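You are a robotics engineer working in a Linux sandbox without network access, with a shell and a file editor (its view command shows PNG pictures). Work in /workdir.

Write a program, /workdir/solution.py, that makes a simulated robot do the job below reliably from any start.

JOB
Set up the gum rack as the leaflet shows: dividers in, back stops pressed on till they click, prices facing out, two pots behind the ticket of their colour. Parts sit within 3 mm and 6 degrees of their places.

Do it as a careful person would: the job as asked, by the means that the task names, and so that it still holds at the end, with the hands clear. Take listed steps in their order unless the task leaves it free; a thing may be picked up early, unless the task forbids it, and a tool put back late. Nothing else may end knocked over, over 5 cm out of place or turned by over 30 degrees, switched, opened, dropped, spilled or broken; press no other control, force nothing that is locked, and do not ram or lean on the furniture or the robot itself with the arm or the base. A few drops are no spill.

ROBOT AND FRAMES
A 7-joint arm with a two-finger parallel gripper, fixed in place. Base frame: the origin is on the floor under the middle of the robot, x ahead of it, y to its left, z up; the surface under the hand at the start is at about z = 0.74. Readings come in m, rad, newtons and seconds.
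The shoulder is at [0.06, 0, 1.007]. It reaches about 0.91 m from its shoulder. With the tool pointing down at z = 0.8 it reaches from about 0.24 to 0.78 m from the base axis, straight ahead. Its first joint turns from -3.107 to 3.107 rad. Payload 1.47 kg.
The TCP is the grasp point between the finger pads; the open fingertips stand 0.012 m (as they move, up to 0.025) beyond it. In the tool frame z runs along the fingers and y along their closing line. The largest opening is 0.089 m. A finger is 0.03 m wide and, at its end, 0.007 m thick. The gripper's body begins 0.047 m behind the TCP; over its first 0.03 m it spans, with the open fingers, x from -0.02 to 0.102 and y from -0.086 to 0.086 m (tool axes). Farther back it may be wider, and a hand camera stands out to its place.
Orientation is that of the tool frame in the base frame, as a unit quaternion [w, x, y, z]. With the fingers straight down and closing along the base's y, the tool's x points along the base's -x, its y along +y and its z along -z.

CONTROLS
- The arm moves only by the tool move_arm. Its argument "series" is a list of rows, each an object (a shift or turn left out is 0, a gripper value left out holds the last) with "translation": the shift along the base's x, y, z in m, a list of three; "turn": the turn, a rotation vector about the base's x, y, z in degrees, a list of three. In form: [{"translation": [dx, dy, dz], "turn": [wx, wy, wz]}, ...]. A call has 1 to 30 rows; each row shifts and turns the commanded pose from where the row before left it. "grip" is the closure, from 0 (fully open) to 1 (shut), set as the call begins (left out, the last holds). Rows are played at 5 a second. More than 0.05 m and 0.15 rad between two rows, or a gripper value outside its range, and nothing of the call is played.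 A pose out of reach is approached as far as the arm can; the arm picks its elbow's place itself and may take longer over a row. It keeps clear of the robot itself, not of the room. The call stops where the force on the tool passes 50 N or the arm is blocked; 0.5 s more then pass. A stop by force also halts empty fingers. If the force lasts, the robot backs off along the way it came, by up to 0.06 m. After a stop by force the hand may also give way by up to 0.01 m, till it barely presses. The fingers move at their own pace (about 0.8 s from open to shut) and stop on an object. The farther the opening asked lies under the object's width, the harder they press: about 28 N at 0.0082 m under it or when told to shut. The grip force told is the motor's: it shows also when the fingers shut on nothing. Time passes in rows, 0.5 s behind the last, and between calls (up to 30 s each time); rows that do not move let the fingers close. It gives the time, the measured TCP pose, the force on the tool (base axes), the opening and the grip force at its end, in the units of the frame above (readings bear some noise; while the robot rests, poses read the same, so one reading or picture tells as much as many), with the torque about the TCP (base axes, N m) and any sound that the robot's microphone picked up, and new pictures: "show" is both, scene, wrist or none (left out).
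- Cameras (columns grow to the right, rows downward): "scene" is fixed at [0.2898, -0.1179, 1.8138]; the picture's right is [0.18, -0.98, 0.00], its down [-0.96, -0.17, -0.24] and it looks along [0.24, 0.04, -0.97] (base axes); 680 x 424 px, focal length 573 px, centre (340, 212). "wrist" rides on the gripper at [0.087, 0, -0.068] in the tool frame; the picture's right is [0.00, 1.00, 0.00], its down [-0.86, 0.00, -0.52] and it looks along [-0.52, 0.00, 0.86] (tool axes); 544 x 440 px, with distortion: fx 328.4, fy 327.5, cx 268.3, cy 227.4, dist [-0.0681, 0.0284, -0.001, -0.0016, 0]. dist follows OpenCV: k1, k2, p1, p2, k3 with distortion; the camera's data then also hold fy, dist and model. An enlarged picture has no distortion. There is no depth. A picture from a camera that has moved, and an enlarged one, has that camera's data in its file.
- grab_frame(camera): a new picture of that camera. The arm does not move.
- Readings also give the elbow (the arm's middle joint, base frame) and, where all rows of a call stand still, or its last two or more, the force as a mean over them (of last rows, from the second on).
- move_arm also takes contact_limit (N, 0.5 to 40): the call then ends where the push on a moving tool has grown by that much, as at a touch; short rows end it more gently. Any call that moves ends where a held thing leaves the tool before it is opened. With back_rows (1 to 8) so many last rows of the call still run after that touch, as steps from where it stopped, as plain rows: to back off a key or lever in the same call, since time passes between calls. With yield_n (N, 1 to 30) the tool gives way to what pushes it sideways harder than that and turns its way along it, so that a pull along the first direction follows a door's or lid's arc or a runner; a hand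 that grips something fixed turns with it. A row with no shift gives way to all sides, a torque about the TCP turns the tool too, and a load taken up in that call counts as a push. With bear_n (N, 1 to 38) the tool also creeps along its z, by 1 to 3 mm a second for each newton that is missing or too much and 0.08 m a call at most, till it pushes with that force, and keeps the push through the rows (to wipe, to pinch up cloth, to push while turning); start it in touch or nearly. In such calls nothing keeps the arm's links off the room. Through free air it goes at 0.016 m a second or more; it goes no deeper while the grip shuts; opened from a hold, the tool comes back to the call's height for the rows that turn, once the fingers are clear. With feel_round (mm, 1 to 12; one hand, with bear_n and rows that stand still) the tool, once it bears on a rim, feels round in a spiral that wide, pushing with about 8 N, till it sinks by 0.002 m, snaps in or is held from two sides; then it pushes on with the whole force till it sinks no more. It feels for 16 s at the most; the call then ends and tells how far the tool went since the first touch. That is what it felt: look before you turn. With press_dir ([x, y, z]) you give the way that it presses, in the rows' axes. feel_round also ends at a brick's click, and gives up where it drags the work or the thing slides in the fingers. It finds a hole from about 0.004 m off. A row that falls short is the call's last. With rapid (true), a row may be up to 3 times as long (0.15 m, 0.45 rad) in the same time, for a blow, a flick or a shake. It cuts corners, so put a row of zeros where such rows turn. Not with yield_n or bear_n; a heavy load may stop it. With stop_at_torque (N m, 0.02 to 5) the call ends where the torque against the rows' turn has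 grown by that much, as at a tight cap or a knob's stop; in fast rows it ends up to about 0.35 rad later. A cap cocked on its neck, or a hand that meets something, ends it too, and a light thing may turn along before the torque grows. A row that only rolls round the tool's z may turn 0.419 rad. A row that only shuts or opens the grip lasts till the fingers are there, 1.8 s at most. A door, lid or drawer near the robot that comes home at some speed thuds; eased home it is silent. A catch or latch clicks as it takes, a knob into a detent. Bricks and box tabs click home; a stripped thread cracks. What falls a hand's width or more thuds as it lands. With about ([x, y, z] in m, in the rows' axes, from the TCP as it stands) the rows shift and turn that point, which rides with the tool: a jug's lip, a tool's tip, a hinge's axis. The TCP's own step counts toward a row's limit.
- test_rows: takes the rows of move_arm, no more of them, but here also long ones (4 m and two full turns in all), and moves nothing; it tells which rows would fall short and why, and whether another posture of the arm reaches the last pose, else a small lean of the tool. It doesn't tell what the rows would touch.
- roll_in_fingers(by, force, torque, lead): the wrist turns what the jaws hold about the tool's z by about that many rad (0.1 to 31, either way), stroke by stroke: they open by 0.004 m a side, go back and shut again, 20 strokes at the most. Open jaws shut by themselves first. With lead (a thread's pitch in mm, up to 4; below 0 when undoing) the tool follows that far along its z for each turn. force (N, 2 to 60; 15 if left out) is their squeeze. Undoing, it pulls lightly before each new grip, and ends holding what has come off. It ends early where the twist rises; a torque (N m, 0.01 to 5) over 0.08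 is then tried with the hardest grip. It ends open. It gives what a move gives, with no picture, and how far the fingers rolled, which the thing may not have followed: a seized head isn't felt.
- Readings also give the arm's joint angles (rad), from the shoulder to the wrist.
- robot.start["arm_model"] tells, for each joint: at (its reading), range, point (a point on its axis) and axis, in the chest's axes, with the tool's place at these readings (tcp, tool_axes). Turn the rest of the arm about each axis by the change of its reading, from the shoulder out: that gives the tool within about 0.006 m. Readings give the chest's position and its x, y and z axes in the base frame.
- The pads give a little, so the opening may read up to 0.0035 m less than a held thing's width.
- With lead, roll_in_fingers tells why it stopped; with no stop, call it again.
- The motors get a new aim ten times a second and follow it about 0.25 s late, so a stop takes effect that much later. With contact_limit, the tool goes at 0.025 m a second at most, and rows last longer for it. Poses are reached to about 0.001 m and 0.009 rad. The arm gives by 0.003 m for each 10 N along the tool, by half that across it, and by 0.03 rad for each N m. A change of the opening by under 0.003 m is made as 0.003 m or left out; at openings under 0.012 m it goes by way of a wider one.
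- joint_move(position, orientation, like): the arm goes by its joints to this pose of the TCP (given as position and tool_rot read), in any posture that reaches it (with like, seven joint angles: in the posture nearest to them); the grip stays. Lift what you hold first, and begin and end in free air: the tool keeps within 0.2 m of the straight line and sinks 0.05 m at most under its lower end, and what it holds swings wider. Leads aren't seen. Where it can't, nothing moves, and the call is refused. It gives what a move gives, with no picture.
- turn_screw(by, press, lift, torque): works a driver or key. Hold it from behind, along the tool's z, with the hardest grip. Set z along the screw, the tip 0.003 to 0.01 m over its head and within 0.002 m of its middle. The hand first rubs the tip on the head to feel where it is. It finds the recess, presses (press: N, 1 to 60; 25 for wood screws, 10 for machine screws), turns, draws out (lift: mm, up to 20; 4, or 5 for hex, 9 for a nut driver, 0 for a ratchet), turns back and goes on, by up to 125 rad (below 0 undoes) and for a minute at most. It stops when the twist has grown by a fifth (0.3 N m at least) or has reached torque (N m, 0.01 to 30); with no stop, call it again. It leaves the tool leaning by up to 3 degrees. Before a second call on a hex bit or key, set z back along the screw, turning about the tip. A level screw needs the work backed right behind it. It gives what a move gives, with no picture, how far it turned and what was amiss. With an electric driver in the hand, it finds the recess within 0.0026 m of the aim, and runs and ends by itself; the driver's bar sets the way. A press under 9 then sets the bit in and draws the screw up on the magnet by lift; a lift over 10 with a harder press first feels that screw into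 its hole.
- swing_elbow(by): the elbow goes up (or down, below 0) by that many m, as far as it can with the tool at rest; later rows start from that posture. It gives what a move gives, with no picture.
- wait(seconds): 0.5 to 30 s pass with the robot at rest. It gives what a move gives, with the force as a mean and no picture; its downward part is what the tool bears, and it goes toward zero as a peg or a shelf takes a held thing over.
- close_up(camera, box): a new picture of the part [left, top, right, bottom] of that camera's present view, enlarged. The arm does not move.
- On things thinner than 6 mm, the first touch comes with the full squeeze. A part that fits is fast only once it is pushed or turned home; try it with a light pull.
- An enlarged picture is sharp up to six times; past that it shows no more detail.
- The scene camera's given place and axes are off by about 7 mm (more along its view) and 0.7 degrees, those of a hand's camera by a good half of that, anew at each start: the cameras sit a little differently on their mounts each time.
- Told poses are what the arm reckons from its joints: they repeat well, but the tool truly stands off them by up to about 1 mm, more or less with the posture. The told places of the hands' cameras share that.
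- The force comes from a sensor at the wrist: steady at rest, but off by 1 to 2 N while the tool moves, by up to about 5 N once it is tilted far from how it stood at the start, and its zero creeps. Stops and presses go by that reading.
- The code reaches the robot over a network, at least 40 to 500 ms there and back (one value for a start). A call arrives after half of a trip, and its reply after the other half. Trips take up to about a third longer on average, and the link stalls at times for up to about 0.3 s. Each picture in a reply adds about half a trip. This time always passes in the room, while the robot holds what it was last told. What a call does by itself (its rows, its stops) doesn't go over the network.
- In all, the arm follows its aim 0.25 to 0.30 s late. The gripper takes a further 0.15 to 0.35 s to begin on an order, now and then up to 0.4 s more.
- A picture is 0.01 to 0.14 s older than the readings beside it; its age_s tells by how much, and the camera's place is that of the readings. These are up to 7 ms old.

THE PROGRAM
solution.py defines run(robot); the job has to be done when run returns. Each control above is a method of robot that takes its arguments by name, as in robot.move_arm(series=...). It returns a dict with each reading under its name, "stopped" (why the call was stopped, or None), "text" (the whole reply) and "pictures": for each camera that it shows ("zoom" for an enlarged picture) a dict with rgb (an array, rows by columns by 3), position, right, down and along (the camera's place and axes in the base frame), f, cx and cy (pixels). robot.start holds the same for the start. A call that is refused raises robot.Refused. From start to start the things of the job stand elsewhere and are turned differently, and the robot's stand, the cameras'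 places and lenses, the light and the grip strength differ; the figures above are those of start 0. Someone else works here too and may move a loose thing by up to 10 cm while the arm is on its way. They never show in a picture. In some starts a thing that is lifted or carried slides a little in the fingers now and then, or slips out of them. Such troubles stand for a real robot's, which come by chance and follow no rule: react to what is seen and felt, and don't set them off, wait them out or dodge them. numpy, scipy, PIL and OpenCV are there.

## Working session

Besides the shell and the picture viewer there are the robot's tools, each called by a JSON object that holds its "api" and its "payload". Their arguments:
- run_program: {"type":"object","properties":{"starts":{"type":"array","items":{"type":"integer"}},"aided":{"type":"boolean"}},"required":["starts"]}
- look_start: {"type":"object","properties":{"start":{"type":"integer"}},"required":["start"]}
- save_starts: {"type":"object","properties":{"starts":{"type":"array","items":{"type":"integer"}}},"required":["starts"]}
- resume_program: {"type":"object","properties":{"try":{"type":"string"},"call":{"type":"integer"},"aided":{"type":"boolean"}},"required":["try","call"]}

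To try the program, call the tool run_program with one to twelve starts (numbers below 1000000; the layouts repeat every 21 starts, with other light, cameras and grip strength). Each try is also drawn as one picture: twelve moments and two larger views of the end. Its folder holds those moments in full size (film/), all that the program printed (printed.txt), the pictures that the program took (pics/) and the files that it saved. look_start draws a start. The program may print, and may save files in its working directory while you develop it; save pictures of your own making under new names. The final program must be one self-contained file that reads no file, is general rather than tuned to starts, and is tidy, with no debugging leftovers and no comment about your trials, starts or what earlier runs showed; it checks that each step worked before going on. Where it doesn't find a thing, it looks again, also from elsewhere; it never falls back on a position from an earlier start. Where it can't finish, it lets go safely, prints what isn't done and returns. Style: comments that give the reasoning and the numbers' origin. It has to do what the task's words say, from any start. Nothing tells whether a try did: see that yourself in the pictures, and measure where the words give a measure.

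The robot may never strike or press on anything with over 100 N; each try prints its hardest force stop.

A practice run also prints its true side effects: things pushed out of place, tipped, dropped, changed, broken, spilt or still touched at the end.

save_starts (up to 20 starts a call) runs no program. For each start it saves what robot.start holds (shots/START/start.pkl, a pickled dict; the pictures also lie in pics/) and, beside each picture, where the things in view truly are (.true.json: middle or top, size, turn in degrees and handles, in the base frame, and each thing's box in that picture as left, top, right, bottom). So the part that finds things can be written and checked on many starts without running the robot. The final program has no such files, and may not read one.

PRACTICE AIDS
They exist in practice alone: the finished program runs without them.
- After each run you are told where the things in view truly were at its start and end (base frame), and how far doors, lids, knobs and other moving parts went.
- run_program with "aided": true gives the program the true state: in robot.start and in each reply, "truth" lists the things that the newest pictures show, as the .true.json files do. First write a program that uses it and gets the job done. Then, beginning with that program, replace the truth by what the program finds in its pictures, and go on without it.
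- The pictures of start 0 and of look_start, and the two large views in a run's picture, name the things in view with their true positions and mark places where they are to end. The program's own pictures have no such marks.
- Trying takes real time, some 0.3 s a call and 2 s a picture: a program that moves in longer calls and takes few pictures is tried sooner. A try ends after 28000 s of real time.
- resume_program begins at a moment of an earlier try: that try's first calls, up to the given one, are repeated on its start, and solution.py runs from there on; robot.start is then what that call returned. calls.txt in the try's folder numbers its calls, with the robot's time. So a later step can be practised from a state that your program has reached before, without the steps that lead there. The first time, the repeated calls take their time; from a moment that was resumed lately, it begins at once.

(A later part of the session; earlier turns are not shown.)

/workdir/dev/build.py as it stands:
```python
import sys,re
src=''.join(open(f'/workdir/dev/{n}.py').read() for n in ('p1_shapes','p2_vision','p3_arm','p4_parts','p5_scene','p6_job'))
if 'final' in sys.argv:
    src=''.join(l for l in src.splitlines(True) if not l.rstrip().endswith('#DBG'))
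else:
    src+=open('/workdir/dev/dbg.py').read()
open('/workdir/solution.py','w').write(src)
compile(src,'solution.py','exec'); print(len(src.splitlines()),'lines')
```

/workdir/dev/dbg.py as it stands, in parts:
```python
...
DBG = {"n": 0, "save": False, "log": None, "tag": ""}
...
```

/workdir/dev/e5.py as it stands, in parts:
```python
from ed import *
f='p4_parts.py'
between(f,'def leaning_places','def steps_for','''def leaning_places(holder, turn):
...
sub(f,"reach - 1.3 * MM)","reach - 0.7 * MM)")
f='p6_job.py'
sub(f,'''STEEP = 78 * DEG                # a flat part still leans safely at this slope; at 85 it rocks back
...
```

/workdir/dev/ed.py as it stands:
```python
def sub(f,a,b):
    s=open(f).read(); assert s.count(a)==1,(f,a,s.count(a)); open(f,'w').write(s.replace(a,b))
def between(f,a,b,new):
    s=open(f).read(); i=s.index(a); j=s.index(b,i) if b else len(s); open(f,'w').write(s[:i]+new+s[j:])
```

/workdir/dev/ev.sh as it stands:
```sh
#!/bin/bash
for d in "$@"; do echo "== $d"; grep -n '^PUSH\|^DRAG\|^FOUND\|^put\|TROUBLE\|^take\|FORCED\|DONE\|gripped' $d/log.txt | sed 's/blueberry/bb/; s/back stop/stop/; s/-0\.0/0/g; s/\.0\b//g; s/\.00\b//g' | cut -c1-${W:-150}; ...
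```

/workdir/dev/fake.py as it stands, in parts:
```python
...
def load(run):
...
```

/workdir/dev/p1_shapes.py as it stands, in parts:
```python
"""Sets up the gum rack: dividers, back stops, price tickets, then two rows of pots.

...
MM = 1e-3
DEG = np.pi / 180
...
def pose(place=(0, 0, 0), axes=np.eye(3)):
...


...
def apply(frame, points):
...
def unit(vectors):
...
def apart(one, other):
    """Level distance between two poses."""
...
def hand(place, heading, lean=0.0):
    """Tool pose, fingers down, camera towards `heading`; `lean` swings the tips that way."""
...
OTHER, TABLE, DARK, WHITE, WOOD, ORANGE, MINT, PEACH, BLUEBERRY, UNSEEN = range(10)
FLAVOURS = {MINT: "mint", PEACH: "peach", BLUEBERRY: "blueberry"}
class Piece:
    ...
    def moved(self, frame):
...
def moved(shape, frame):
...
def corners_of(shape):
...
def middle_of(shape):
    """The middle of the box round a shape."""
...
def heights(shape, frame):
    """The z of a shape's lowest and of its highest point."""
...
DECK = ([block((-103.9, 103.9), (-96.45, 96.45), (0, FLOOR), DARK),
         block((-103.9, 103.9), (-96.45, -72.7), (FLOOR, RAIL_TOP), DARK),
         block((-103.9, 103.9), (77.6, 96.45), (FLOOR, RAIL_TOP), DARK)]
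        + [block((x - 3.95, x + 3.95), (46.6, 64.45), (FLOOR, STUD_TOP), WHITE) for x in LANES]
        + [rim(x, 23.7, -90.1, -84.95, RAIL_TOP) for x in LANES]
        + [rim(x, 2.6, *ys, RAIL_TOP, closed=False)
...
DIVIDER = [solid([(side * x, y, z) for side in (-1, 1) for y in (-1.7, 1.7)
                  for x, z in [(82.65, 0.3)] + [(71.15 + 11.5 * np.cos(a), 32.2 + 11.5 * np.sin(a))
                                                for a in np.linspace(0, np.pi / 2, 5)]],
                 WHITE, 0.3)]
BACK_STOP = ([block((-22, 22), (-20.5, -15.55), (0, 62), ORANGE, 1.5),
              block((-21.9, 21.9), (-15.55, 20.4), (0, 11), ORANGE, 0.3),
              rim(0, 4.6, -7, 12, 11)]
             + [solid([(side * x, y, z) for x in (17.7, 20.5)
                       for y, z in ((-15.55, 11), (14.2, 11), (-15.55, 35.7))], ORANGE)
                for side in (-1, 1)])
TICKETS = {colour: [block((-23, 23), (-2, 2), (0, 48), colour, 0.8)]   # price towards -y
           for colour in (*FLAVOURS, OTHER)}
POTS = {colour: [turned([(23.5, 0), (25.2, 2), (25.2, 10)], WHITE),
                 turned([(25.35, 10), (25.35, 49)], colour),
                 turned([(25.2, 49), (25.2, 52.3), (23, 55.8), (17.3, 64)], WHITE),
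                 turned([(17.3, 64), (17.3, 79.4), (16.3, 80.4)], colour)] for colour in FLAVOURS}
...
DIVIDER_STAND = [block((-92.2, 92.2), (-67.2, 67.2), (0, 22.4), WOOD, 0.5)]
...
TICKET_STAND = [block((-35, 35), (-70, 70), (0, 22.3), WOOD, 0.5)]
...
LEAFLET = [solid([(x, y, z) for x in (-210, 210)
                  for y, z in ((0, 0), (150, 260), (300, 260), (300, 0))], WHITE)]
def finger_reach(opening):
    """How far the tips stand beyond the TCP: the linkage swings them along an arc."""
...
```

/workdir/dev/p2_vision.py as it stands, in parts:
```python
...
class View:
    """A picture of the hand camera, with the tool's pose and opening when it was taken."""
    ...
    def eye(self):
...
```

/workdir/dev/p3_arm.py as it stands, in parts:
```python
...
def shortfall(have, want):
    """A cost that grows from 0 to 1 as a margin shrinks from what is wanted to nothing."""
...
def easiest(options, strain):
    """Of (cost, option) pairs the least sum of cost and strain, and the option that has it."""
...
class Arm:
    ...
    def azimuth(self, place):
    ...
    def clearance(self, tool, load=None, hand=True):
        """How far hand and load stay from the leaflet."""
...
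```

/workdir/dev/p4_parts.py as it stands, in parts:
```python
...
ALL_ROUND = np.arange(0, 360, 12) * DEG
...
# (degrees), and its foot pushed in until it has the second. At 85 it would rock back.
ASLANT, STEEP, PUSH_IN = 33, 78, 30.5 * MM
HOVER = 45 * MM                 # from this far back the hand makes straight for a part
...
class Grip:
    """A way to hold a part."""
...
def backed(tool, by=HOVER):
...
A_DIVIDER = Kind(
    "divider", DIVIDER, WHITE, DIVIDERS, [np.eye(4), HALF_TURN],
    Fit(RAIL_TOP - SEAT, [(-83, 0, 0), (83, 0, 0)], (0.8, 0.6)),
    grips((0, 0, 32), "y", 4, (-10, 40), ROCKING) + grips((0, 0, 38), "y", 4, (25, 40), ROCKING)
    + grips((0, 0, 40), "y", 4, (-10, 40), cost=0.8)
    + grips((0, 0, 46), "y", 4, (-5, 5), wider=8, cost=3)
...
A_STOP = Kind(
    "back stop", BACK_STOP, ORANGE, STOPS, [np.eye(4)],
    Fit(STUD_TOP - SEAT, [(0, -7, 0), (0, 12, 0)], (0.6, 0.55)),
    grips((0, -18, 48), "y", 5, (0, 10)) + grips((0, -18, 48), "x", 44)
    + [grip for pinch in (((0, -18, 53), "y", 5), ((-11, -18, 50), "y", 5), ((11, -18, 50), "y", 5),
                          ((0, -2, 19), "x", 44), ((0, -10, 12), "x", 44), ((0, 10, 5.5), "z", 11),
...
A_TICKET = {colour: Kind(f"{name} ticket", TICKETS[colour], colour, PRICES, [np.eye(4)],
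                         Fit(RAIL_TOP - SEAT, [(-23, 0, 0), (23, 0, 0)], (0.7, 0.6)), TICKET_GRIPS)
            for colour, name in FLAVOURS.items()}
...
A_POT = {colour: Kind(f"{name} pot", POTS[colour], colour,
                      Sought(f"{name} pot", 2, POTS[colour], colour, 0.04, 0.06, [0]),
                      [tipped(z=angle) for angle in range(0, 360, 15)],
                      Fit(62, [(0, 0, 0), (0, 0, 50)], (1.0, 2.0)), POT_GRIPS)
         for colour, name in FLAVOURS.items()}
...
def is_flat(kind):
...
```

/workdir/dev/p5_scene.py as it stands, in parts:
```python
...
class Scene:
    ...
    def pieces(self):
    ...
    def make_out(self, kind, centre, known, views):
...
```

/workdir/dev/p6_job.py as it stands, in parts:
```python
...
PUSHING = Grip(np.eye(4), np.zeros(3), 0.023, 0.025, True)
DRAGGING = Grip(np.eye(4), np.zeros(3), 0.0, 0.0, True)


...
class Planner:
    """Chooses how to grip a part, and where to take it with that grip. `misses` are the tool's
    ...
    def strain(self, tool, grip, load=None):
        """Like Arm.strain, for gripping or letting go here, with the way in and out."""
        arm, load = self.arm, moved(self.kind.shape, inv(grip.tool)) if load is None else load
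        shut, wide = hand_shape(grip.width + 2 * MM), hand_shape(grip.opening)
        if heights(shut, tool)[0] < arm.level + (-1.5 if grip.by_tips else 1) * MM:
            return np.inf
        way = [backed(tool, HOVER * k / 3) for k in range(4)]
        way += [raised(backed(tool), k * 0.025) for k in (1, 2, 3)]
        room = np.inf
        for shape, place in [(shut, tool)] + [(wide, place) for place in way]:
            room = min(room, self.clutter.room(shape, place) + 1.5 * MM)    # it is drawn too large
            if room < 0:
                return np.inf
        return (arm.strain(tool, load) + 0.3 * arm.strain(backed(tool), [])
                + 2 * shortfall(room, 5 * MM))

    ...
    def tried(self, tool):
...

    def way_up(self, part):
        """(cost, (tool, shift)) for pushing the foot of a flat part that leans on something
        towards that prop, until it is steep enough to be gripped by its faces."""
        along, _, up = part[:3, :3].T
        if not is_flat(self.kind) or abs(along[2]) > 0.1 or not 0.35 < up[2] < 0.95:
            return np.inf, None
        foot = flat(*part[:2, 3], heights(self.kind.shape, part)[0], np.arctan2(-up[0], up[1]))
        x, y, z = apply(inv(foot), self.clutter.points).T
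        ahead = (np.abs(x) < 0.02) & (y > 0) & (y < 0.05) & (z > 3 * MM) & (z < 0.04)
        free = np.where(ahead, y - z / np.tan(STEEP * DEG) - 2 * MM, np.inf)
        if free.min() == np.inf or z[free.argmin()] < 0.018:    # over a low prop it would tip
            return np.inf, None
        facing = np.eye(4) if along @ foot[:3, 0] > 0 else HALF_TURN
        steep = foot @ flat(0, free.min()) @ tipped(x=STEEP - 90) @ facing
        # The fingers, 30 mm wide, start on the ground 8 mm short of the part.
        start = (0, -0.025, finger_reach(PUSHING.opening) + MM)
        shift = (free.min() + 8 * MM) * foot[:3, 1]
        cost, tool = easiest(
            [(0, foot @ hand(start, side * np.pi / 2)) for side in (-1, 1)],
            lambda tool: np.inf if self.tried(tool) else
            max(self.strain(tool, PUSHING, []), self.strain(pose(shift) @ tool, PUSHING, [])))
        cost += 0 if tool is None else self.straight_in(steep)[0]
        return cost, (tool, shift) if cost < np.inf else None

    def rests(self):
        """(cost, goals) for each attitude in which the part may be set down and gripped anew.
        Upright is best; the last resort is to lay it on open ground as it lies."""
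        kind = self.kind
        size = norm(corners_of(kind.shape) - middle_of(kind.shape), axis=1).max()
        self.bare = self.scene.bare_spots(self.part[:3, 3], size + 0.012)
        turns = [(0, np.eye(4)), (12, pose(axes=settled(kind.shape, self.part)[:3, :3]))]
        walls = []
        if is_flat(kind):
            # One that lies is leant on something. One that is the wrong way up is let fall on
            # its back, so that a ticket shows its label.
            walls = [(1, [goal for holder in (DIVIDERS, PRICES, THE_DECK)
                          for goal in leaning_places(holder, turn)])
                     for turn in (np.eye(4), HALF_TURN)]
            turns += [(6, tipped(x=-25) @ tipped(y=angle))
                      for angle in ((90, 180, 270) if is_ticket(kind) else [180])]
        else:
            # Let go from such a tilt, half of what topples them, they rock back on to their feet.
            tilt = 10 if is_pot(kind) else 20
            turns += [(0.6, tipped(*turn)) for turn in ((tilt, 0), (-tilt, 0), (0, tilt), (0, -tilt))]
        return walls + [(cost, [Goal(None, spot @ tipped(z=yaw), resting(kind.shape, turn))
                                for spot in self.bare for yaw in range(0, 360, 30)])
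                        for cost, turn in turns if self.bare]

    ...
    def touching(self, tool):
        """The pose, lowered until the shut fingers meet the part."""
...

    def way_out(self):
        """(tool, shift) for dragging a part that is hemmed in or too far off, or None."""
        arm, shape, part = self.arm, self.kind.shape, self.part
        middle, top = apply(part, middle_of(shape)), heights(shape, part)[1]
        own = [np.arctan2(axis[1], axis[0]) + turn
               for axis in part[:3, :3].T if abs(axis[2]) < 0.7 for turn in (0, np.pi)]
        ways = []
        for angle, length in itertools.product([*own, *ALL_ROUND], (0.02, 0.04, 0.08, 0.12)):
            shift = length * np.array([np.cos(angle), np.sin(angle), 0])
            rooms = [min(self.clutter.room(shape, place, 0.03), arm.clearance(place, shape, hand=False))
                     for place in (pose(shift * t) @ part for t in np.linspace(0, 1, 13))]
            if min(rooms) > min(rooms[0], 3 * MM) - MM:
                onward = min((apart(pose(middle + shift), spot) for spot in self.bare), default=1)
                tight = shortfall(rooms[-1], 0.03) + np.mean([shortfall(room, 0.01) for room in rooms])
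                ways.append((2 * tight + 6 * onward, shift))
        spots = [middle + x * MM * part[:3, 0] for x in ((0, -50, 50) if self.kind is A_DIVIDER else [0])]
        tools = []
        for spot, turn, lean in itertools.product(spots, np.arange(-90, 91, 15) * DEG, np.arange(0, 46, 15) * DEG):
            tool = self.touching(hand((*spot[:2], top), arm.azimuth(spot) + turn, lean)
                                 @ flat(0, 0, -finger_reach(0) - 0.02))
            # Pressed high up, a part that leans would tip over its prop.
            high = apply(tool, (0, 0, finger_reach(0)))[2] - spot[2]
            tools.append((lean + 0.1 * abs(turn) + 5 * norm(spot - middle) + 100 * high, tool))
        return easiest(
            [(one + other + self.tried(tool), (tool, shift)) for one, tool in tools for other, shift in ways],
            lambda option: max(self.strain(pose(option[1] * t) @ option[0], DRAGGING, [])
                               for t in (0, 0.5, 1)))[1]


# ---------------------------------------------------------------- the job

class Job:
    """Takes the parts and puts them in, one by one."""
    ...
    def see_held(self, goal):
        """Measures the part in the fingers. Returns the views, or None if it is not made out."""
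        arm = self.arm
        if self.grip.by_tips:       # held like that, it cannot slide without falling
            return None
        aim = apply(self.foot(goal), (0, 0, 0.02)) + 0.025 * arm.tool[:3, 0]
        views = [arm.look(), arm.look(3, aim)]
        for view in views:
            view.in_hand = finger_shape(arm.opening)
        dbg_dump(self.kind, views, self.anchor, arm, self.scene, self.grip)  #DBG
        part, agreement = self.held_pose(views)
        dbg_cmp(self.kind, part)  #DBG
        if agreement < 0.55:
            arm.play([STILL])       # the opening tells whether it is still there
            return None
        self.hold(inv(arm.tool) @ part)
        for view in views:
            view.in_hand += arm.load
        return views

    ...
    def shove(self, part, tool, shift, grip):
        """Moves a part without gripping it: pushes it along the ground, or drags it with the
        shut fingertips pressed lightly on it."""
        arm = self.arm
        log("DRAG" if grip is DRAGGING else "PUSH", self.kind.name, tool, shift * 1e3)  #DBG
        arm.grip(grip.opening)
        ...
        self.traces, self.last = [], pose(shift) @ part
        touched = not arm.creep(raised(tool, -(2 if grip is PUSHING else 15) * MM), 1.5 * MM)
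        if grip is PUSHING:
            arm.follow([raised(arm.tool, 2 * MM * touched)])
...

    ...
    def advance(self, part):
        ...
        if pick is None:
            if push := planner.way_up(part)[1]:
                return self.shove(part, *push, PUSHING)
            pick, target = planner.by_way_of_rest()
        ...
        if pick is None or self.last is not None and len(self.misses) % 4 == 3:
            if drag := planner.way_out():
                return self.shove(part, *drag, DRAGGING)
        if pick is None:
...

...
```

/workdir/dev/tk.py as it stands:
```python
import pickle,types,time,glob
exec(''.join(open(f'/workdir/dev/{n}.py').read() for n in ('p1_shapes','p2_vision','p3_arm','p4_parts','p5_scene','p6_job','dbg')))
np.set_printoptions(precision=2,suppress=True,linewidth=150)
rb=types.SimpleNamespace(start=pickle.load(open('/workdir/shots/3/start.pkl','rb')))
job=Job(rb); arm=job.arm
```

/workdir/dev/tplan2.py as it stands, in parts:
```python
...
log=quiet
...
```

```bash
cd /workdir/dev && for s in 88 89 91 92; do echo == $s; grep "^put\|SHOT stood\|SHOT dropped\|^take\|^PUSH\|SHOT push" ../runs/021_start$s/log.txt | grep -B3 "SHOT stood\|SHOT push" | sed 's/blueberry/bb/g; s/ price ticket//g; s/grip <.*> //' | grep -v "^--" | cut -c1-120 | awk '/^take/{w=$(NF-3)} /^put/{printf "%s w=%s ", $2, w} /dropped/{printf "drop %s ", $NF} /stood/{print "stood", $NF} /SHOT push/{print "push", $NF}'; done; W=100 bash ev.sh ../runs/021_start88 ../runs/021_start92 | grep -v "gripped\|FORCED" | sed 's/grip <.*> //' | head -120
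```

```text
== 88
deck w=48.00 drop 55)] stood 12)]
deck w=48.00 drop 55)] stood 9)]
ticket w=48.00 drop 55)] stood 10)]
== 89
deck w=48.00 drop 125)] stood 180)]
ticket w=48.00 drop 0)] stood 0)]
ticket w=48.00 drop 55)] stood 0)]
ticket w=48.00 drop 58)] stood 23)]
push 25)]
push 22)]
ticket w=48.00 drop 55)] stood 5)]
== 91
ticket w=48.00 drop 55)] stood 0.
deck w=48.00 drop 55)] stood 10)]
ticket w=48.00 drop 125)] stood 164)]
push []
ticket w=48.00 drop 125)] stood 180)]
ticket w=48.00 drop 54)] stood 9)]
== 92
deck w=48.00 drop 54)] stood 9)]
deck w=48.00 drop 126)] stood 146)]
deck w=48.00 drop 55)] stood 7)]
deck w=48.00 drop 90)] stood 90)]
deck w=48.00 drop 55)] stood 6)]
== ../runs/021_start88
324:take mint ticket <530.3 290.6 749.2|1.1 -1.4 -101.5> 4 0 lean 1.55
341:TROUBLE SLIP mint ticket <542.7 228.9 844.2|0.2 0 -101.8> thud
390:FOUND mint ticket <517.6 237 750.7|-45.4 71.6 -48.5>
395:DRAG mint ticket <541.4 238.1 785.1|179.9 -5.8 0> [-120 0 0]
450:FOUND mint ticket <515.6 236.6 750.4|-46.1 72 -47.9>
455:DRAG mint ticket <539.3 237.9 788.3|175.2 41.1 0> [-120 0 0]
516:FOUND mint ticket <513.1 236.4 749.6|-47.4 70.7 -49.1>
521:DRAG mint ticket <536.8 237.9 788.2|158.5 85.2 0> [-120 0 0]
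575:FOUND mint ticket <510.3 236.3 749.8|-48.4 69.7 -48.8>
580:DRAG mint ticket <523 236.1 781.9|-176 -18 -23.2> [-120 0 0]
632:FOUND mint ticket <508.7 235.3 749.2|-50.3 69.1 -50.3>
638:DRAG mint ticket <521.7 241 786.2|173.9 -28 22.9> [-120 0 0]
691:FOUND mint ticket <505.9 234 748.6|-50.8 68.1 -49.8>
696:DRAG mint ticket <529.5 236.6 782.3|179.9 -5.1 0> [-120 0 0]
747:FOUND mint ticket <501.3 238.8 749.5|-46.8 75.5 -53.5>
753:DRAG mint ticket <525.2 238.2 782.4|179.9 -4.5 0> [-119.96 3.14 0]
845:FOUND mint ticket <493.9 247.7 741.1|-62.1 79.4 -79.4>
850:DRAG mint ticket <505.9 242.3 770|178.2 -3.3 23.5> [-117.38 -24.95 0]
941:FOUND mint ticket <372.4 224.4 741.1|-65.9 74.3 -74.3>
957:take mint ticket <372.4 224.4 741.1|-65.9 74.3 -74.3> 48 0 lean 0
971:put deck <409.4 -155.3 744.2|-46.5 40.6 -75> lean 33.07
1028:FOUND mint ticket <436 -157.2 739.6|-10 8.8 -81.8>
1031:take mint ticket <436 -157.2 739.6|-10 8.8 -81.8> 4 0 lean 12.23
1046:put deck <622.7 -113.5 749.8|-0.1 0 97.6> lean 0.55
1082:DONE mint ticket [0.05 0.07 -0.53 -61.40 -2.19 -0.33]
1175:take peach ticket <572.2 289.3 749|-3.8 4.5 -102> 4 0 lean 5.20
1192:TROUBLE SLIP peach ticket <581.7 230.7 843.5|-0.2 0.2 -101.4> 
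1273:FOUND peach ticket <589.8 262.3 766.3|-87 104.4 -55.5>
1278:DRAG peach ticket <609 258.2 784.4|132.5 121.8 0> [32.36 23.51 0]
1353:FOUND peach ticket <598 263.6 741.1|-62.8 78.5 -78.5>
1358:DRAG peach ticket <621.4 258.4 766.5|175.8 38.5 0> [10 17.32 0]
1446:FOUND peach ticket <607 281.4 741.1|-62.9 78.5 -78.5>
1463:take peach ticket <607 281.4 741.1|-62.9 78.5 -78.5> 48 0 lean 0
1474:TROUBLE the hand does not get to the peach ticket
1539:FOUND peach ticket <607 281.4 741.1|-62.8 78.5 -78.5>
1544:DRAG peach ticket <630.4 276.1 766.5|175.4 40.2 0> [20 0 0]
1717:FOUND peach ticket <627.5 280.9 741.1|-62.8 78.6 -78.6>
1735:take peach ticket <627.5 280.9 741.1|-62.8 78.6 -78.6> 48 0 lean 0
1750:put deck <410 -155.2 745|-46.4 40.6 -75> lean 33.11
1824:FOUND peach ticket <436.9 -151 739|-7.2 6.4 -82>
1827:take peach ticket <436.9 -151 739|-7.2 6.4 -82> 4 0 lean 8.85
1842:put deck <615 -51.9 750.7|-0.1 -0.1 97.6> lean 0.31
1878:DONE peach ticket [-0.30 0.03 -0.17 -63.90 0.65 -1.90]
1927:take bb ticket <481.8 307.8 747|4 -4.7 -101.7> 4 0 lean 5.40
1946:TROUBLE SLIP bb ticket <597.2 33.3 843.3|-0.1 0.2 -101.7> 
2005:FOUND bb ticket <592.6 70.4 754.4|95.7 50.6 101>
2026:take bb ticket <592.6 70.4 754.4|95.7 50.6 101> 48 0 lean 44.3
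2041:put ticket stand <512.4 370.7 743.2|56.8 -5.8 -10.7> lean 33.35
2100:FOUND bb ticket <507.5 343.5 738.4|9.1 -0.8 -11.5>
2103:take bb ticket <507.5 343.5 738.4|9.1 -0.8 -11.5> 4 0 lean 9.09
2118:put deck <606.7 9 750.2|0 0 97.6> lean 0.10
2153:DONE bb ticket [0.57 0.05 0.24 -3.62 1.55 2.74]
2167:DONE mint ticket [0.16 0.05 -0.14 -0.21 -3.10 -1.12]
2179:DONE peach ticket [-0.23 0.05 0.02 -66.68 04 -2.99]
2194:DONE bb ticket [0.36 0.05 -0.29 4.63 1.12 5.93]
== ../runs/021_start92
343:take mint ticket <635.1 305.1 748.8|1.3 -1 -88.2> 4 0 lean 1.47
362:TROUBLE SLIP mint ticket <575.9 210.9 843.4|0.1 0 -88.7> 
409:FOUND mint ticket <536.2 257.7 748.3|53.8 50.2 35.3>
447:take mint ticket <536.2 257.7 748.3|53.8 50.2 35.3> 48 0 lean 2
464:TROUBLE the fingers did not close on the mint ticket
507:FOUND mint ticket <544.5 254.4 748.8|52.1 53.5 34.4>
545:take mint ticket <544.5 254.4 748.8|52.1 53.5 34.4> 48 0 lean 2
562:TROUBLE the fingers did not close on the mint ticket
605:FOUND mint ticket <549.7 251.8 748.9|50.3 57.4 38.6>
641:take mint ticket <549.7 251.8 748.9|50.3 57.4 38.6> 48 0 lean
656:put deck <520.6 -166.5 745.4|8.8 -80.7 -148.5> lean 34.25
658:TROUBLE SLIP mint ticket <534.5 -68.4 847.2|7.5 82.2 136.2> thud
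728:FOUND mint ticket <581.7 -25.5 741.4|-86.5 -29.1 29.1>
768:take mint ticket <581.7 -25.5 741.4|-86.5 -29.1 29.1> 48 0 lean 0
782:put deck <414.4 75 745|-8.5 80.6 -148.6> lean 33.07
841:FOUND mint ticket <415.6 47.8 739|-0.6 13.6 -167>
844:take mint ticket <415.6 47.8 739|-0.6 13.6 -167> 4 0 lean 9.24
859:put deck <475.1 45.2 750.5|0.1 -0.1 -167.8> lean 0.15
906:DONE mint ticket [08 07 -0.71 3.53 -0.98 -4.64]
990:take peach ticket <682 305.9 749.7|-1 0.7 -89.1> 4 0 lean 1.15
1008:TROUBLE SLIP peach ticket <595.8 216.4 843.9|-0.1 -0.1 -89.5> thud
1059:FOUND peach ticket <608.5 226.6 769|54.6 136.7 67>
1064:DRAG peach ticket <617 250.8 783.3|142.5 -94 18.8> [78.25 -16.63 0]
1119:FOUND peach ticket <610.1 226.9 767.1|57.2 132.1 68.9>
1124:DRAG peach ticket <624.2 240.5 785.1|161.8 -78.8 0> [36.54 -16.27 0]
1178:FOUND peach ticket <608.9 227 767|63.4 127 66.3>
1183:DRAG peach ticket <624.5 238.9 786.8|99.4 150.1 0> [36.54 -16.27 0]
1237:FOUND peach ticket <612.4 229.7 763.2|72.2 111.1 65.7>
1242:DRAG peach ticket <631.6 238.2 787.1|170.4 58.1 0> [32.36 -23.51 0]
1325:FOUND peach ticket <633.7 218.2 741.4|62.7 78.7 78.7>
1347:take peach ticket <633.7 218.2 741.4|62.7 78.7 78.7> 48 0 lean 
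1362:put deck <522.2 -168.1 745.6|9.1 -80.5 -148.2> lean 32.94
1424:FOUND peach ticket <525.7 -183.7 741.4|-89.6 -9.8 9.8>
1430:take peach ticket <525.7 -183.7 741.4|-89.6 -9.8 9.8> 46 0 le
1445:put None <602.4 -196.7 783.5|-150.3 -40.3 8.9> lean 65.07
1447:TROUBLE SLIP peach ticket <591.3 -197.2 882.4|-141 -33.9 11.2> thudthud
1494:FOUND peach ticket <621.8 -214.3 741.4|-61.7 -80 80>
1515:take peach ticket <621.8 -214.3 741.4|-61.7 -80 80> 48 0 lean 0
1530:put deck <414.7 73.2 745.3|-8.7 80.5 -148.3> lean 33.05
1601:FOUND peach ticket <419.7 45.3 739.2|-1.4 10.5 -167.1>
1604:take peach ticket <419.7 45.3 739.2|-1.4 10.5 -167.1> 4 0 lean 7.24
1614:TROUBLE the hand met something on its way down
1660:FOUND peach ticket <420.2 45.8 739.4|-1 10.7 -166.8>
1663:take peach ticket <420.2 45.8 739.4|-1 10.7 -166.8> 4 0 lean 7.32
1673:TROUBLE the hand met something on its way down
1722:FOUND peach ticket <419.9 45.6 739.2|-1.4 10.5 -167.1>
1725:take peach ticket <419.9 45.6 739.2|-1.4 10.5 -167.1> 4 0 lean 7.24
1740:put deck <415.1 30.4 750.7|0.2 -0.1 -167.5> lean 0.15
1802:DONE peach ticket [0.80 03 -0.81 8.04 -2.04 -4.63]
1887:take bb ticket <588 306.7 749.2|0.7 -0.5 -88.7> 4 0 lean 0.73
1905:TROUBLE SLIP bb ticket <447.2 129.7 843.1|0.2 -0.1 -89> 
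1952:FOUND bb ticket <439.2 85.3 764.9|88.5 19.5 19.5>
1957:take bb ticket <439.2 85.3 764.9|88.5 19.5 19.5> 46 0 lean 0
1972:put None <405.6 145.5 741.4|79.3 -50.6 -50.6> lean 0.17
2102:FOUND bb ticket <374.7 155.5 741.4|88.4 19.9 19.9>
2115:take bb ticket <374.7 155.5 741.4|88.4 19.9 19.9> 48 0 lean 0
2129:put deck <332.5 52.9 746.1|56.7 6.2 11.6> lean 33.04
2307:FOUND bb ticket <358.4 47.9 741.4|-63.1 -78.2 78.2>
2321:take bb ticket <358.4 47.9 741.4|-63.1 -78.2 78.2> 48 0 lean 
2336:put deck <346.6 55.8 745.3|-8.7 80.5 -148.4> lean 33.05
2399:FOUND bb ticket <351.7 22.5 739.4|0 0 -167.9>
2402:take bb ticket <351.7 22.5 739.4|0 0 -167.9> 4 0 lean 0
2412:TROUBLE the hand met something on its way down
```

```bash
cd /workdir/dev && python3 - <<'EOF'
from ed import *
sub('p4_parts.py','33, 78, 30.5 * MM','33, 78, 30 * MM')
sub('p6_job.py','''DRAGGING = Grip(np.eye(4), np.zeros(3), 0.0, 0.0, True)
''','''NUDGING = replace(PUSHING, width=0.0, opening=0.0)
DRAGGING = replace(NUDGING)
''')
sub('p6_job.py','''            room = min(room, self.clutter.room(shape, place) + 1.5 * MM)    # it is drawn too large
''','''            # The hand is drawn 1.5 mm too large, except at the tips.
            place = backed(place, 0 if grip.by_tips else -2.5 * MM)
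            room = min(room, self.clutter.room(shape, place) + 1.5 * MM)
''')
sub('p6_job.py','''        return cost, (tool, shift) if cost < np.inf else None
''','''        return (tool, shift, PUSHING) if cost < np.inf else None
''')
sub('p6_job.py','''        """(cost, (tool, shift)) for pushing the foot of a flat part that leans on something
        towards that prop, until it is steep enough to be gripped by its faces."""''','''        """(tool, shift, grip) for pushing the foot of a flat part that leans on something
        towards that prop, until it is steep enough to be gripped by its faces; or None."""''')
s=open('p6_job.py').read()
i=s.index('    def way_up'); j=s.index('    def rests')
s=s[:i]+s[i:j].replace('return np.inf, None','return None')+s[j:]
open('p6_job.py','w').write(s)
between('p6_job.py','    def way_out(self):','''

# ---------------------------------------------------------------- the job''','''    def slides(self, angles):
        """(cost, shift) for each free way, in these directions, to more open ground."""
        shape, found = self.kind.shape, []
        for angle, length in itertools.product(angles, (0.02, 0.04, 0.08, 0.12)):
            shift = length * np.array([np.cos(angle), np.sin(angle), 0])
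            rooms = [min(self.clutter.room(shape, place, 0.03),
                         self.arm.clearance(place, shape, hand=False))
                     for place in (pose(shift * t) @ self.part for t in np.linspace(0, 1, 13))]
            if min(rooms) > min(rooms[0], 3 * MM) - MM:
                end = pose(apply(self.part, middle_of(shape)) + shift)
                onward = min((apart(end, spot) for spot in self.bare), default=1)
                tight = np.mean([shortfall(room, 0.01) for room in rooms])
                found.append((2 * shortfall(rooms[-1], 0.03) + 2 * tight + 6 * onward, shift))
        return found

    def way_out(self):
        """(tool, shift, grip) for shifting a part that is hemmed in or too far off, or None.
        One that lies is best dragged. One that leans is wedged by that, and best pushed."""
        arm, shape, part = self.arm, self.kind.shape, self.part
        middle, (low, top) = apply(part, middle_of(shape)), heights(shape, part)
        leans = is_flat(self.kind) and abs(part[2, 1]) < 0.95
        lengthwise = self.slides([np.arctan2(y, x) + turn for x, y, z in part[:3, :3].T
                                  for turn in (0, np.pi) if abs(z) < 0.7])
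        any_way, options = lengthwise + self.slides(ALL_ROUND), []
        for along, turn, lean in itertools.product((0, -50, 50) if self.kind is A_DIVIDER else [0],
                                                   range(-90, 91, 15), range(0, 46, 15)):
            spot = middle + along * MM * part[:3, 0]
            tool = hand((*spot[:2], top), arm.azimuth(spot) + turn * DEG, lean * DEG)
            tool = self.touching(backed(tool, finger_reach(0) + 0.02))
            # Pressed high up, a part that leans would tip over its prop.
            high = apply(tool, (0, 0, finger_reach(0)))[2] - spot[2]
            cost = (lean + 0.1 * abs(turn)) * DEG + 5 * MM * abs(along) + 100 * high + 2 * leans
            options += [(cost + more, (tool, shift, DRAGGING)) for more, shift in any_way]
        for (cost, shift), tips, turn in itertools.product(
                lengthwise, np.arange(low + MM, top - 2 * MM, 6 * MM), range(4)):
            # The fingers, up to 30 mm across, come down 7 mm or more behind the part.
            behind = ((middle - apply(part, corners_of(shape))) @ unit(shift)).max() + 22 * MM
            tool = hand((*(middle - behind * unit(shift))[:2], tips + finger_reach(0)),
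                        np.arctan2(shift[1], shift[0]) + turn * np.pi / 2)
            options.append((cost + 30 * (tips - low) + 2 * (not leans),
                            (tool, shift + 11 * MM * unit(shift), NUDGING)))

        def strain(option):
            tool, shift, grip = option
            return 2 * self.tried(tool) + max(self.strain(pose(shift * t) @ tool, grip, [])
                                              for t in (0, 0.5, 1))

        return easiest(options, strain)[1]
''')
sub('p6_job.py','''-(2 if grip is PUSHING else 15) * MM), 1.5 * MM)
        if grip is PUSHING:''','''-(15 if grip is DRAGGING else 2) * MM), 1.5 * MM)
        if grip is not DRAGGING:''')
sub('p6_job.py','''            if push := planner.way_up(part)[1]:
                return self.shove(part, *push, PUSHING)''','''            if push := planner.way_up(part):
                return self.shove(part, *push)''')
sub('p6_job.py','''            if drag := planner.way_out():
                return self.shove(part, *drag, DRAGGING)''','''            if push := planner.way_out():
                return self.shove(part, *push)''')
sub('p6_job.py','log("DRAG" if grip is DRAGGING else "PUSH",','log("DRAG" if grip is DRAGGING else "PUSH" if grip is PUSHING else "PUSH-NUDGE",')
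EOF
grep -n "way_up\|way_out" *.py | grep -v "^p6"; cat tstray.py | head -50; sed -n 1,60p tplan2.py
```

```text
e1.py:138:    def way_up(self, part):
e1.py:211:        return self.way_up(raised(place, self.arm.level - heights(shape, place)[0]))[0]
e1.py:238:    def way_out(self):
e1.py:356:            self.last, (_, push) = part, planner.way_up(part)
e1.py:362:            return self.shove(*planner.way_out(), DRAGGING)
e2.py:14:            if push := planner.way_up(part)[1]:
e2.py:19:            if drag := planner.way_out():
e2.py:37:            c,push=pl.way_up(part)
e2.py:44:            d=pl.way_out()
fake.py:29:            c,push=pl.way_up(part)
fake.py:36:            d=pl.way_out()
exec(open('/workdir/dev/tk.py').read())
import sys
KINDS={k.name:k for k in [A_DIVIDER,A_STOP,*A_TICKET.values(),*A_POT.values()]}
shapes = [DECK, DIVIDER, BACK_STOP, DIVIDER_STAND, TICKET_STAND, *TICKETS.values(), *POTS.values()]
verbose='-v' in sys.argv
if not verbose: log=lambda *a:None
for f in sys.argv[1:]:
    if f=='-v': continue
    d=pickle.load(open(f,'rb')); kind=KINDS[d['name']]
    views=[View(dict(p,rgb=cv2.imdecode(p['rgb'],1)),t,d['w'],d['mount'],g) for p,t,g in zip(d['pics'],d['tools'],d['gain'])]
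    sc=job.scene; arm.level=d['level']; arm.leaflet=d['leaflet']; sc.things=lambda:[(shapes[i],p) for i,p in d['things']]
    alike = {ORANGE} if kind is A_STOP else {kind.colour, OTHER, *FLAVOURS}
    known=[p for p in sc.pieces() if p.colour in alike]+moved(LEAFLET,arm.leaflet)
    DBG['truth']=d['truth']; t=time.time()
    part=sc.make_out(kind,d['centre'],known,views)
    if part is None: print(f[-28:],kind.name,'NONE',d['centre'].round(3)); continue
    r=dbg_near(kind,part)
    print(f[-28:],kind.name,'tilt %.1f low %.1f'%(tilt_of(part)/DEG,(heights(kind.shape,part)[0]-arm.level)*1e3),r and (r[0].round(1),r[1:]),'%.0fs'%(time.time()-t))
    DBG['save']=True; DBG['tag']='/workdir/dev/s_'; DBG['n']=sys.argv.index(f)-1
    _log=log; log=lambda *a:None
    measure(views,kind.shape,part,(1e-6,)*6,0.5*MM,sc.pieces()); DBG['save']=False; log=_log
exec(open('/workdir/dev/fake.py').read())
log=quiet
run=sys.argv[1]; which=sys.argv[2]; n=int(sys.argv[3])
rng=np.random.default_rng(int(re.sub(r'\D','',run[-2:])))
LY={'s':(5,[tipped(y=90),tipped(y=-90),tipped(x=90),tipped(x=-54.8)]),'d':(1,[tipped(x=90),tipped(x=-90)]),'t':(8,[tipped(x=90),tipped(x=-90)]),'p':(12,[tipped(x=90)])}
for w in which:
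    k,turns=LY[w]
    for i in range(n):
        job=load(run); steps=steps_for([MINT,PEACH,BLUEBERRY])
        for kind,goal in steps[:k]:
            fresh(job,kind); job.scene.inside[THE_DECK].append((kind.shape,goal.seat))
        kind,goal=steps[k]
        if w=='s' and i>=4:
            job=load(run)
            for kd,goal2 in steps[:6]:
                fresh(job,kd); job.scene.inside[THE_DECK].append((kd.shape,goal2.seat))
            kind,goal=steps[6]
        src=fresh(job,kind); dst=job.scene.pose_of(goal)
        cl=Clutter(job.scene.pieces()); turn=turns[i%len(turns)]
        for _ in range(3000):
            t=rng.uniform(0,1)**3; xy=src[:2,3]*(1-t)+dst[:2,3]*t+rng.normal(0,0.03+_*1e-4,2)
            part=flat(*xy,0.74,rng.uniform(0,7))@resting(kind.shape,turn)
            if cl.room(kind.shape,part)>2*MM and gap(LEAFLET,apply(inv(job.arm.leaflet)@part,corners_of(kind.shape)))>0: break
        print(run[-2:],w,i%len(turns),'out%.2f room%.0f'%(norm(xy-(0.06,0)),cl.room(kind.shape,part)*1e3),' > '.join(chain(job,kind,part,goal,True)),flush=True)
```

```bash
cd /workdir/dev && python3 build.py && cat > tout.py <<'EOF'
exec(open('/workdir/dev/tk.py').read())
import sys
KINDS={k.name:k for k in [A_DIVIDER,A_STOP,*A_TICKET.values(),*A_POT.values()]}
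shapes = [DECK, DIVIDER, BACK_STOP, DIVIDER_STAND, TICKET_STAND, *TICKETS.values(), *POTS.values()]
_log=log; log=lambda *a:None
for f in sys.argv[1:]:
    d=pickle.load(open(f,'rb')); kind=KINDS[d['name']]
    views=[View(dict(p,rgb=cv2.imdecode(p['rgb'],1)),t,d['w'],d['mount'],g) for p,t,g in zip(d['pics'],d['tools'],d['gain'])]
    sc=job.scene; arm.level=d['level']; arm.leaflet=d['leaflet']; sc.things=lambda:[(shapes[i],p) for i,p in d['things']]
    alike = {ORANGE} if kind is A_STOP else {kind.colour, OTHER, *FLAVOURS}
    known=[p for p in sc.pieces() if p.colour in alike]+moved(LEAFLET,arm.leaflet)
    part=sc.make_out(kind,d['centre'],known,views)
    if part is None: print(f,'NONE'); continue
    t=time.time(); pl=Planner(sc,kind,part,None); r=pl.way_out()
    DBG['log']=None
    _log(f[-22:],part,'ny %.2f'%part[2,1],*( (r[0],r[1]*1e3,'DRAG' if r[2] is DRAGGING else 'NUDGE') if r else ['none']),'%.0fs'%(time.time()-t))
EOF
export OMP_NUM_THREADS=1 OPENBLAS_NUM_THREADS=1; (python3 tout.py ../runs/021_start88/stray00{1,4}.pkl ../runs/021_start88/stray011.pkl ../runs/021_start89/stray01{1,2,3}.pkl > o1.txt 2>&1 &  python3 tout.py ../runs/021_start92/stray00{6,7}.pkl ../runs/017_start66/stray001.pkl ../runs/017_start67/stray00{1,5}.pkl > o2.txt 2>&1; wait); cat o1.txt o2.txt | cut -c1-220
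```

```text
2363 lines
1_start88/stray001.pkl <517.6 237.0 750.7|-45.4 71.6 -48.5> ny -0.87 <587.9 240.4 787.1|179.9 4.4 0.0> [-130.84 -6.40 0.00] NUDGE 1s
1_start88/stray004.pkl <510.3 236.3 749.8|-48.4 69.7 -48.8> ny -0.89 <580.3 242.4 787.0|179.8 7.9 0.0> [-130.50 -11.43 0.00] NUDGE 1s
1_start88/stray011.pkl <589.8 262.3 766.3|-87.0 104.4 -55.5> ny -0.82 <609.0 258.2 784.4|132.5 121.8 0.0> [32.36 23.51 0.00] DRAG 1s
1_start89/stray011.pkl <489.3 240.4 739.3|-12.4 -0.4 2.1> ny -0.21 <488.0 273.7 787.3|180.0 3.2 0.0> [4.65 -130.92 0.00] NUDGE 1s
1_start89/stray012.pkl <544.8 136.4 739.8|-3.7 3.2 -87.5> ny -0.08 <516.0 136.2 773.5|-166.1 -1.0 -68.8> [-117.38 24.95 0.00] DRAG 3s
1_start89/stray013.pkl <544.7 136.4 739.4|-4.5 4.3 -88.2> ny -0.10 <516.3 136.2 770.9|-166.1 -0.9 -68.8> [-117.38 24.95 0.00] DRAG 3s
1_start92/stray006.pkl <608.5 226.6 769.0|54.6 136.7 67.0> ny 0.79 <617.0 250.8 783.3|142.5 -94.0 18.8> [78.25 -16.63 0.00] DRAG 2s
1_start92/stray007.pkl <610.1 226.9 767.1|57.2 132.1 68.9> ny 0.82 <619.8 250.8 782.6|142.4 -94.1 18.8> [78.25 -16.63 0.00] DRAG 2s
7_start66/stray001.pkl <616.6 146.2 743.2|1.2 -83.2 155.8> ny -0.83 <511.2 132.7 792.7|180.0 -4.1 -0.0> [50.95 -2.31 0.00] NUDGE 1s
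7_start67/stray001.pkl <575.0 81.6 741.0|-3.7 76.3 -156.8> ny -0.79 <680.9 75.4 763.5|179.7 9.5 0.0> [-130.26 -13.87 0.00] NUDGE 1s
7_start67/stray005.pkl <533.8 67.4 740.7|-9.6 71.4 -150.2> ny -0.78 <639.4 77.9 775.4|178.5 23.4 0.0> [-29.95 -7.99 0.00] NUDGE 2s
```

```bash
cd /workdir/dev && sed -i 's/^ONLY = .*/ONLY = {"divider": 3}/' dbg.py && python3 build.py
```

```text
2363 lines
```

{"api": "run_program", "payload": {"starts": [66,67,93,94], "aided": true}}

```text
start 66: the program ran to its end; ended at 1002 s after 401 calls; force stops 0; side effects: none; picture: runs/022_start66/film.png
truly, at the start (base frame, m): lane deck middle [0.536, 0.022, 0.752], turned 171.0 degrees; lane divider middle [0.611, 0.273, 0.772], turned -87.0 degrees; lane divider middle [0.613, 0.239, 0.772], turned -87.0 degrees; lane divider middle [0.615, 0.205, 0.772], turned -87.0 degrees; lane divider middle [0.616, 0.171, 0.772], turned -87.0 degrees; mint price ticket middle [0.637, 0.374, 0.774], turned -94.0 degrees; mint gum pot middle [0.641, -0.403, 0.78], turned -22.0 degrees; mint gum pot middle [0.482, -0.14, 0.78], turned -34.0 degrees; peach price ticket middle [0.685, 0.371, 0.774], turned -94.0 degrees; peach gum pot middle [0.682, -0.184, 0.78], turned 2.0 degrees; peach gum pot middle [0.411, -0.269, 0.78], turned -33.0 degrees; blueberry price ticket middle [0.589, 0.377, 0.774], turned -94.0 degrees; blueberry gum pot middle [0.674, -0.305, 0.78], turned 53.0 degrees; blueberry gum pot middle [0.576, -0.224, 0.78], turned 32.0 degrees; back stop middle [0.496, 0.528, 0.771], turned -98.0 degrees; back stop middle [0.705, 0.492, 0.771], turned -103.0 degrees
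truly, at the end (base frame, m): lane deck middle [0.536, 0.021, 0.752], turned 171.0 degrees; lane divider middle [0.611, 0.274, 0.772], turned -87.0 degrees; lane divider middle [0.613, 0.24, 0.772], turned -87.0 degrees; lane divider middle [0.615, 0.206, 0.772], turned -87.0 degrees; lane divider middle [0.704, 0.134, 0.742], turned -87.0 degrees; mint price ticket middle [0.637, 0.374, 0.774], turned -94.0 degrees; mint gum pot middle [0.641, -0.403, 0.78], turned -22.0 degrees; mint gum pot middle [0.482, -0.14, 0.78], turned -34.0 degrees; peach price ticket middle [0.685, 0.371, 0.774], turned -94.0 degrees; peach gum pot middle [0.682, -0.184, 0.78], turned 2.0 degrees; peach gum pot middle [0.411, -0.269, 0.78], turned -33.0 degrees; blueberry price ticket middle [0.589, 0.377, 0.774], turned -94.0 degrees; blueberry gum pot middle [0.674, -0.305, 0.78], turned 53.0 degrees; blueberry gum pot middle [0.576, -0.224, 0.78], turned 32.0 degrees; back stop middle [0.496, 0.528, 0.771], turned -98.0 degrees; back stop middle [0.705, 0.492, 0.771], turned -103.0 degrees
slip divider [0.619 0.123 0.844] 
Not done: divider, divider, divider (there is no way to move the divider).

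start 67: the program ran to its end; ended at 1210 s after 549 calls; force stops 0; side effects: none; picture: runs/022_start67/film.png
truly, at the start (base frame, m): lane deck middle [0.528, -0.065, 0.752], turned 98.0 degrees; lane divider middle [0.583, 0.202, 0.772], turned -86.0 degrees; lane divider middle [0.585, 0.169, 0.772], turned -86.0 degrees; lane divider middle [0.588, 0.135, 0.772], turned -86.0 degrees; lane divider middle [0.591, 0.101, 0.772], turned -86.0 degrees; mint price ticket middle [0.529, 0.291, 0.774], turned -101.0 degrees; mint gum pot middle [0.527, -0.533, 0.78], turned -81.0 degrees; mint gum pot middle [0.472, -0.242, 0.78], turned -2.0 degrees; peach price ticket middle [0.577, 0.281, 0.774], turned -101.0 degrees; peach gum pot middle [0.694, -0.234, 0.78], turned -4.0 degrees; peach gum pot middle [0.554, -0.457, 0.78], turned 5.0 degrees; blueberry price ticket middle [0.482, 0.3, 0.774], turned -101.0 degrees; blueberry gum pot middle [0.613, -0.38, 0.78], turned 75.0 degrees; blueberry gum pot middle [0.529, -0.348, 0.78], turned 20.0 degrees; back stop middle [0.388, 0.36, 0.771], turned -110.0 degrees; back stop middle [0.65, 0.406, 0.771], turned -76.0 degrees
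truly, at the end (base frame, m): lane deck middle [0.529, -0.066, 0.752], turned 98.0 degrees; lane divider middle [0.583, 0.203, 0.772], turned -86.0 degrees; lane divider middle [0.522, -0.036, 0.773], turned -82.0 degrees; lane divider middle [0.53, -0.098, 0.773], turned -82.0 degrees; lane divider middle [0.54, -0.159, 0.773], turned -82.0 degrees; mint price ticket middle [0.529, 0.29, 0.774], turned -101.0 degrees; mint gum pot middle [0.527, -0.533, 0.78], turned -81.0 degrees; mint gum pot middle [0.472, -0.242, 0.78], turned -2.0 degrees; peach price ticket middle [0.576, 0.281, 0.774], turned -101.0 degrees; peach gum pot middle [0.694, -0.234, 0.78], turned -4.0 degrees; peach gum pot middle [0.554, -0.457, 0.78], turned 5.0 degrees; blueberry price ticket middle [0.482, 0.299, 0.774], turned -101.0 degrees; blueberry gum pot middle [0.613, -0.38, 0.78], turned 75.0 degrees; blueberry gum pot middle [0.529, -0.348, 0.78], turned 20.0 degrees; back stop middle [0.388, 0.36, 0.771], turned -110.0 degrees; back stop middle [0.65, 0.406, 0.771], turned -76.0 degrees
slip divider [ 0.54  -0.146  0.845] thud
slip divider [0.514 0.288 0.845] thud
slip divider [0.565 0.047 0.845] thud
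slip divider [0.55  0.054 0.845] thud
slip divider [0.358 0.091 0.848] thud
The rack is set up.

start 93: the program ran to its end; ended at 2279 s after 932 calls; force stops 0; side effects: none; picture: runs/022_start93/film.png
truly, at the start (base frame, m): lane deck middle [0.636, 0.057, 0.752], turned 4.0 degrees; lane divider middle [0.446, 0.321, 0.772], turned -79.0 degrees; lane divider middle [0.453, 0.288, 0.772], turned -79.0 degrees; lane divider middle [0.459, 0.255, 0.772], turned -79.0 degrees; lane divider middle [0.466, 0.221, 0.772], turned -79.0 degrees; mint price ticket middle [0.655, 0.303, 0.774], turned -85.0 degrees; mint gum pot middle [0.623, -0.34, 0.78], turned -21.0 degrees; mint gum pot middle [0.41, -0.078, 0.78], turned -152.0 degrees; peach price ticket middle [0.703, 0.308, 0.774], turned -85.0 degrees; peach gum pot middle [0.683, -0.115, 0.78], turned 16.0 degrees; peach gum pot middle [0.511, -0.319, 0.78], turned -11.0 degrees; blueberry price ticket middle [0.607, 0.299, 0.774], turned -85.0 degrees; blueberry gum pot middle [0.733, -0.238, 0.78], turned 50.0 degrees; blueberry gum pot middle [0.533, -0.229, 0.78], turned 13.0 degrees; back stop middle [0.633, 0.431, 0.771], turned -125.0 degrees; back stop middle [0.736, 0.417, 0.771], turned -128.0 degrees
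truly, at the end (base frame, m): lane deck middle [0.636, 0.057, 0.752], turned 4.0 degrees; lane divider middle [0.444, 0.325, 0.772], turned -78.0 degrees; lane divider middle [0.667, 0.063, 0.773], turned 5.0 degrees; lane divider middle [0.605, 0.058, 0.773], turned 4.0 degrees; lane divider middle [0.543, 0.052, 0.773], turned 4.0 degrees; mint price ticket middle [0.655, 0.303, 0.774], turned -85.0 degrees; mint gum pot middle [0.623, -0.34, 0.78], turned -21.0 degrees; mint gum pot middle [0.41, -0.078, 0.78], turned -152.0 degrees; peach gum pot middle [0.683, -0.115, 0.78], turned 16.0 degrees; peach gum pot middle [0.511, -0.319, 0.78], turned -11.0 degrees; blueberry price ticket middle [0.607, 0.299, 0.774], turned -85.0 degrees; blueberry gum pot middle [0.733, -0.238, 0.78], turned 50.0 degrees; blueberry gum pot middle [0.533, -0.229, 0.78], turned 13.0 degrees; back stop middle [0.633, 0.431, 0.771], turned -125.0 degrees; back stop middle [0.736, 0.417, 0.771], turned -128.0 degrees; back stop middle [0.527, 0.466, 0.771], turned -121.0 degrees
slip divider [0.486 0.177 0.844] thud
slip divider [0.517 0.176 0.845] thud
slip divider [0.532 0.206 0.845] 
The rack is set up.

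start 94: the program ran to its end; ended at 1449 s after 554 calls; force stops 0; side effects: none; picture: runs/022_start94/film.png
truly, at the start (base frame, m): lane deck middle [0.428, -0.077, 0.752], turned -105.0 degrees; lane divider middle [0.641, 0.219, 0.772], turned -89.0 degrees; lane divider middle [0.642, 0.185, 0.772], turned -89.0 degrees; lane divider middle [0.643, 0.151, 0.772], turned -89.0 degrees; lane divider middle [0.643, 0.117, 0.772], turned -89.0 degrees; mint price ticket middle [0.626, 0.305, 0.774], turned -91.0 degrees; mint gum pot middle [0.708, -0.347, 0.78], turned -7.0 degrees; mint gum pot middle [0.648, -0.173, 0.78], turned -19.0 degrees; peach price ticket middle [0.674, 0.305, 0.774], turned -91.0 degrees; peach gum pot middle [0.617, -0.272, 0.78], turned 11.0 degrees; peach gum pot middle [0.593, -0.478, 0.78], turned -19.0 degrees; blueberry price ticket middle [0.578, 0.306, 0.774], turned -91.0 degrees; blueberry gum pot middle [0.609, -0.367, 0.78], turned -6.0 degrees; blueberry gum pot middle [0.515, -0.348, 0.78], turned 44.0 degrees; back stop middle [0.468, 0.248, 0.771], turned -114.0 degrees; back stop middle [0.671, 0.412, 0.771], turned -67.0 degrees
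truly, at the end (base frame, m): lane deck middle [0.428, -0.077, 0.752], turned -105.0 degrees; lane divider middle [0.641, 0.214, 0.772], turned -88.0 degrees; lane divider middle [0.642, 0.18, 0.772], turned -88.0 degrees; lane divider middle [0.644, 0.148, 0.772], turned -88.0 degrees; lane divider middle [0.634, 0.122, 0.764], turned 99.0 degrees; mint price ticket middle [0.626, 0.305, 0.774], turned -91.0 degrees; mint gum pot middle [0.708, -0.347, 0.78], turned -7.0 degrees; mint gum pot middle [0.648, -0.173, 0.78], turned -19.0 degrees; peach price ticket middle [0.674, 0.305, 0.774], turned -91.0 degrees; peach gum pot middle [0.617, -0.272, 0.78], turned 11.0 degrees; peach gum pot middle [0.593, -0.478, 0.78], turned -19.0 degrees; blueberry price ticket middle [0.578, 0.306, 0.774], turned -91.0 degrees; blueberry gum pot middle [0.609, -0.367, 0.78], turned -6.0 degrees; blueberry gum pot middle [0.515, -0.348, 0.78], turned 44.0 degrees; back stop middle [0.468, 0.248, 0.771], turned -114.0 degrees; back stop middle [0.671, 0.412, 0.771], turned -67.0 degrees
slip divider [0.6   0.094 0.844] 
Not done: divider, divider, divider (the hand does not get to the divider).
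```

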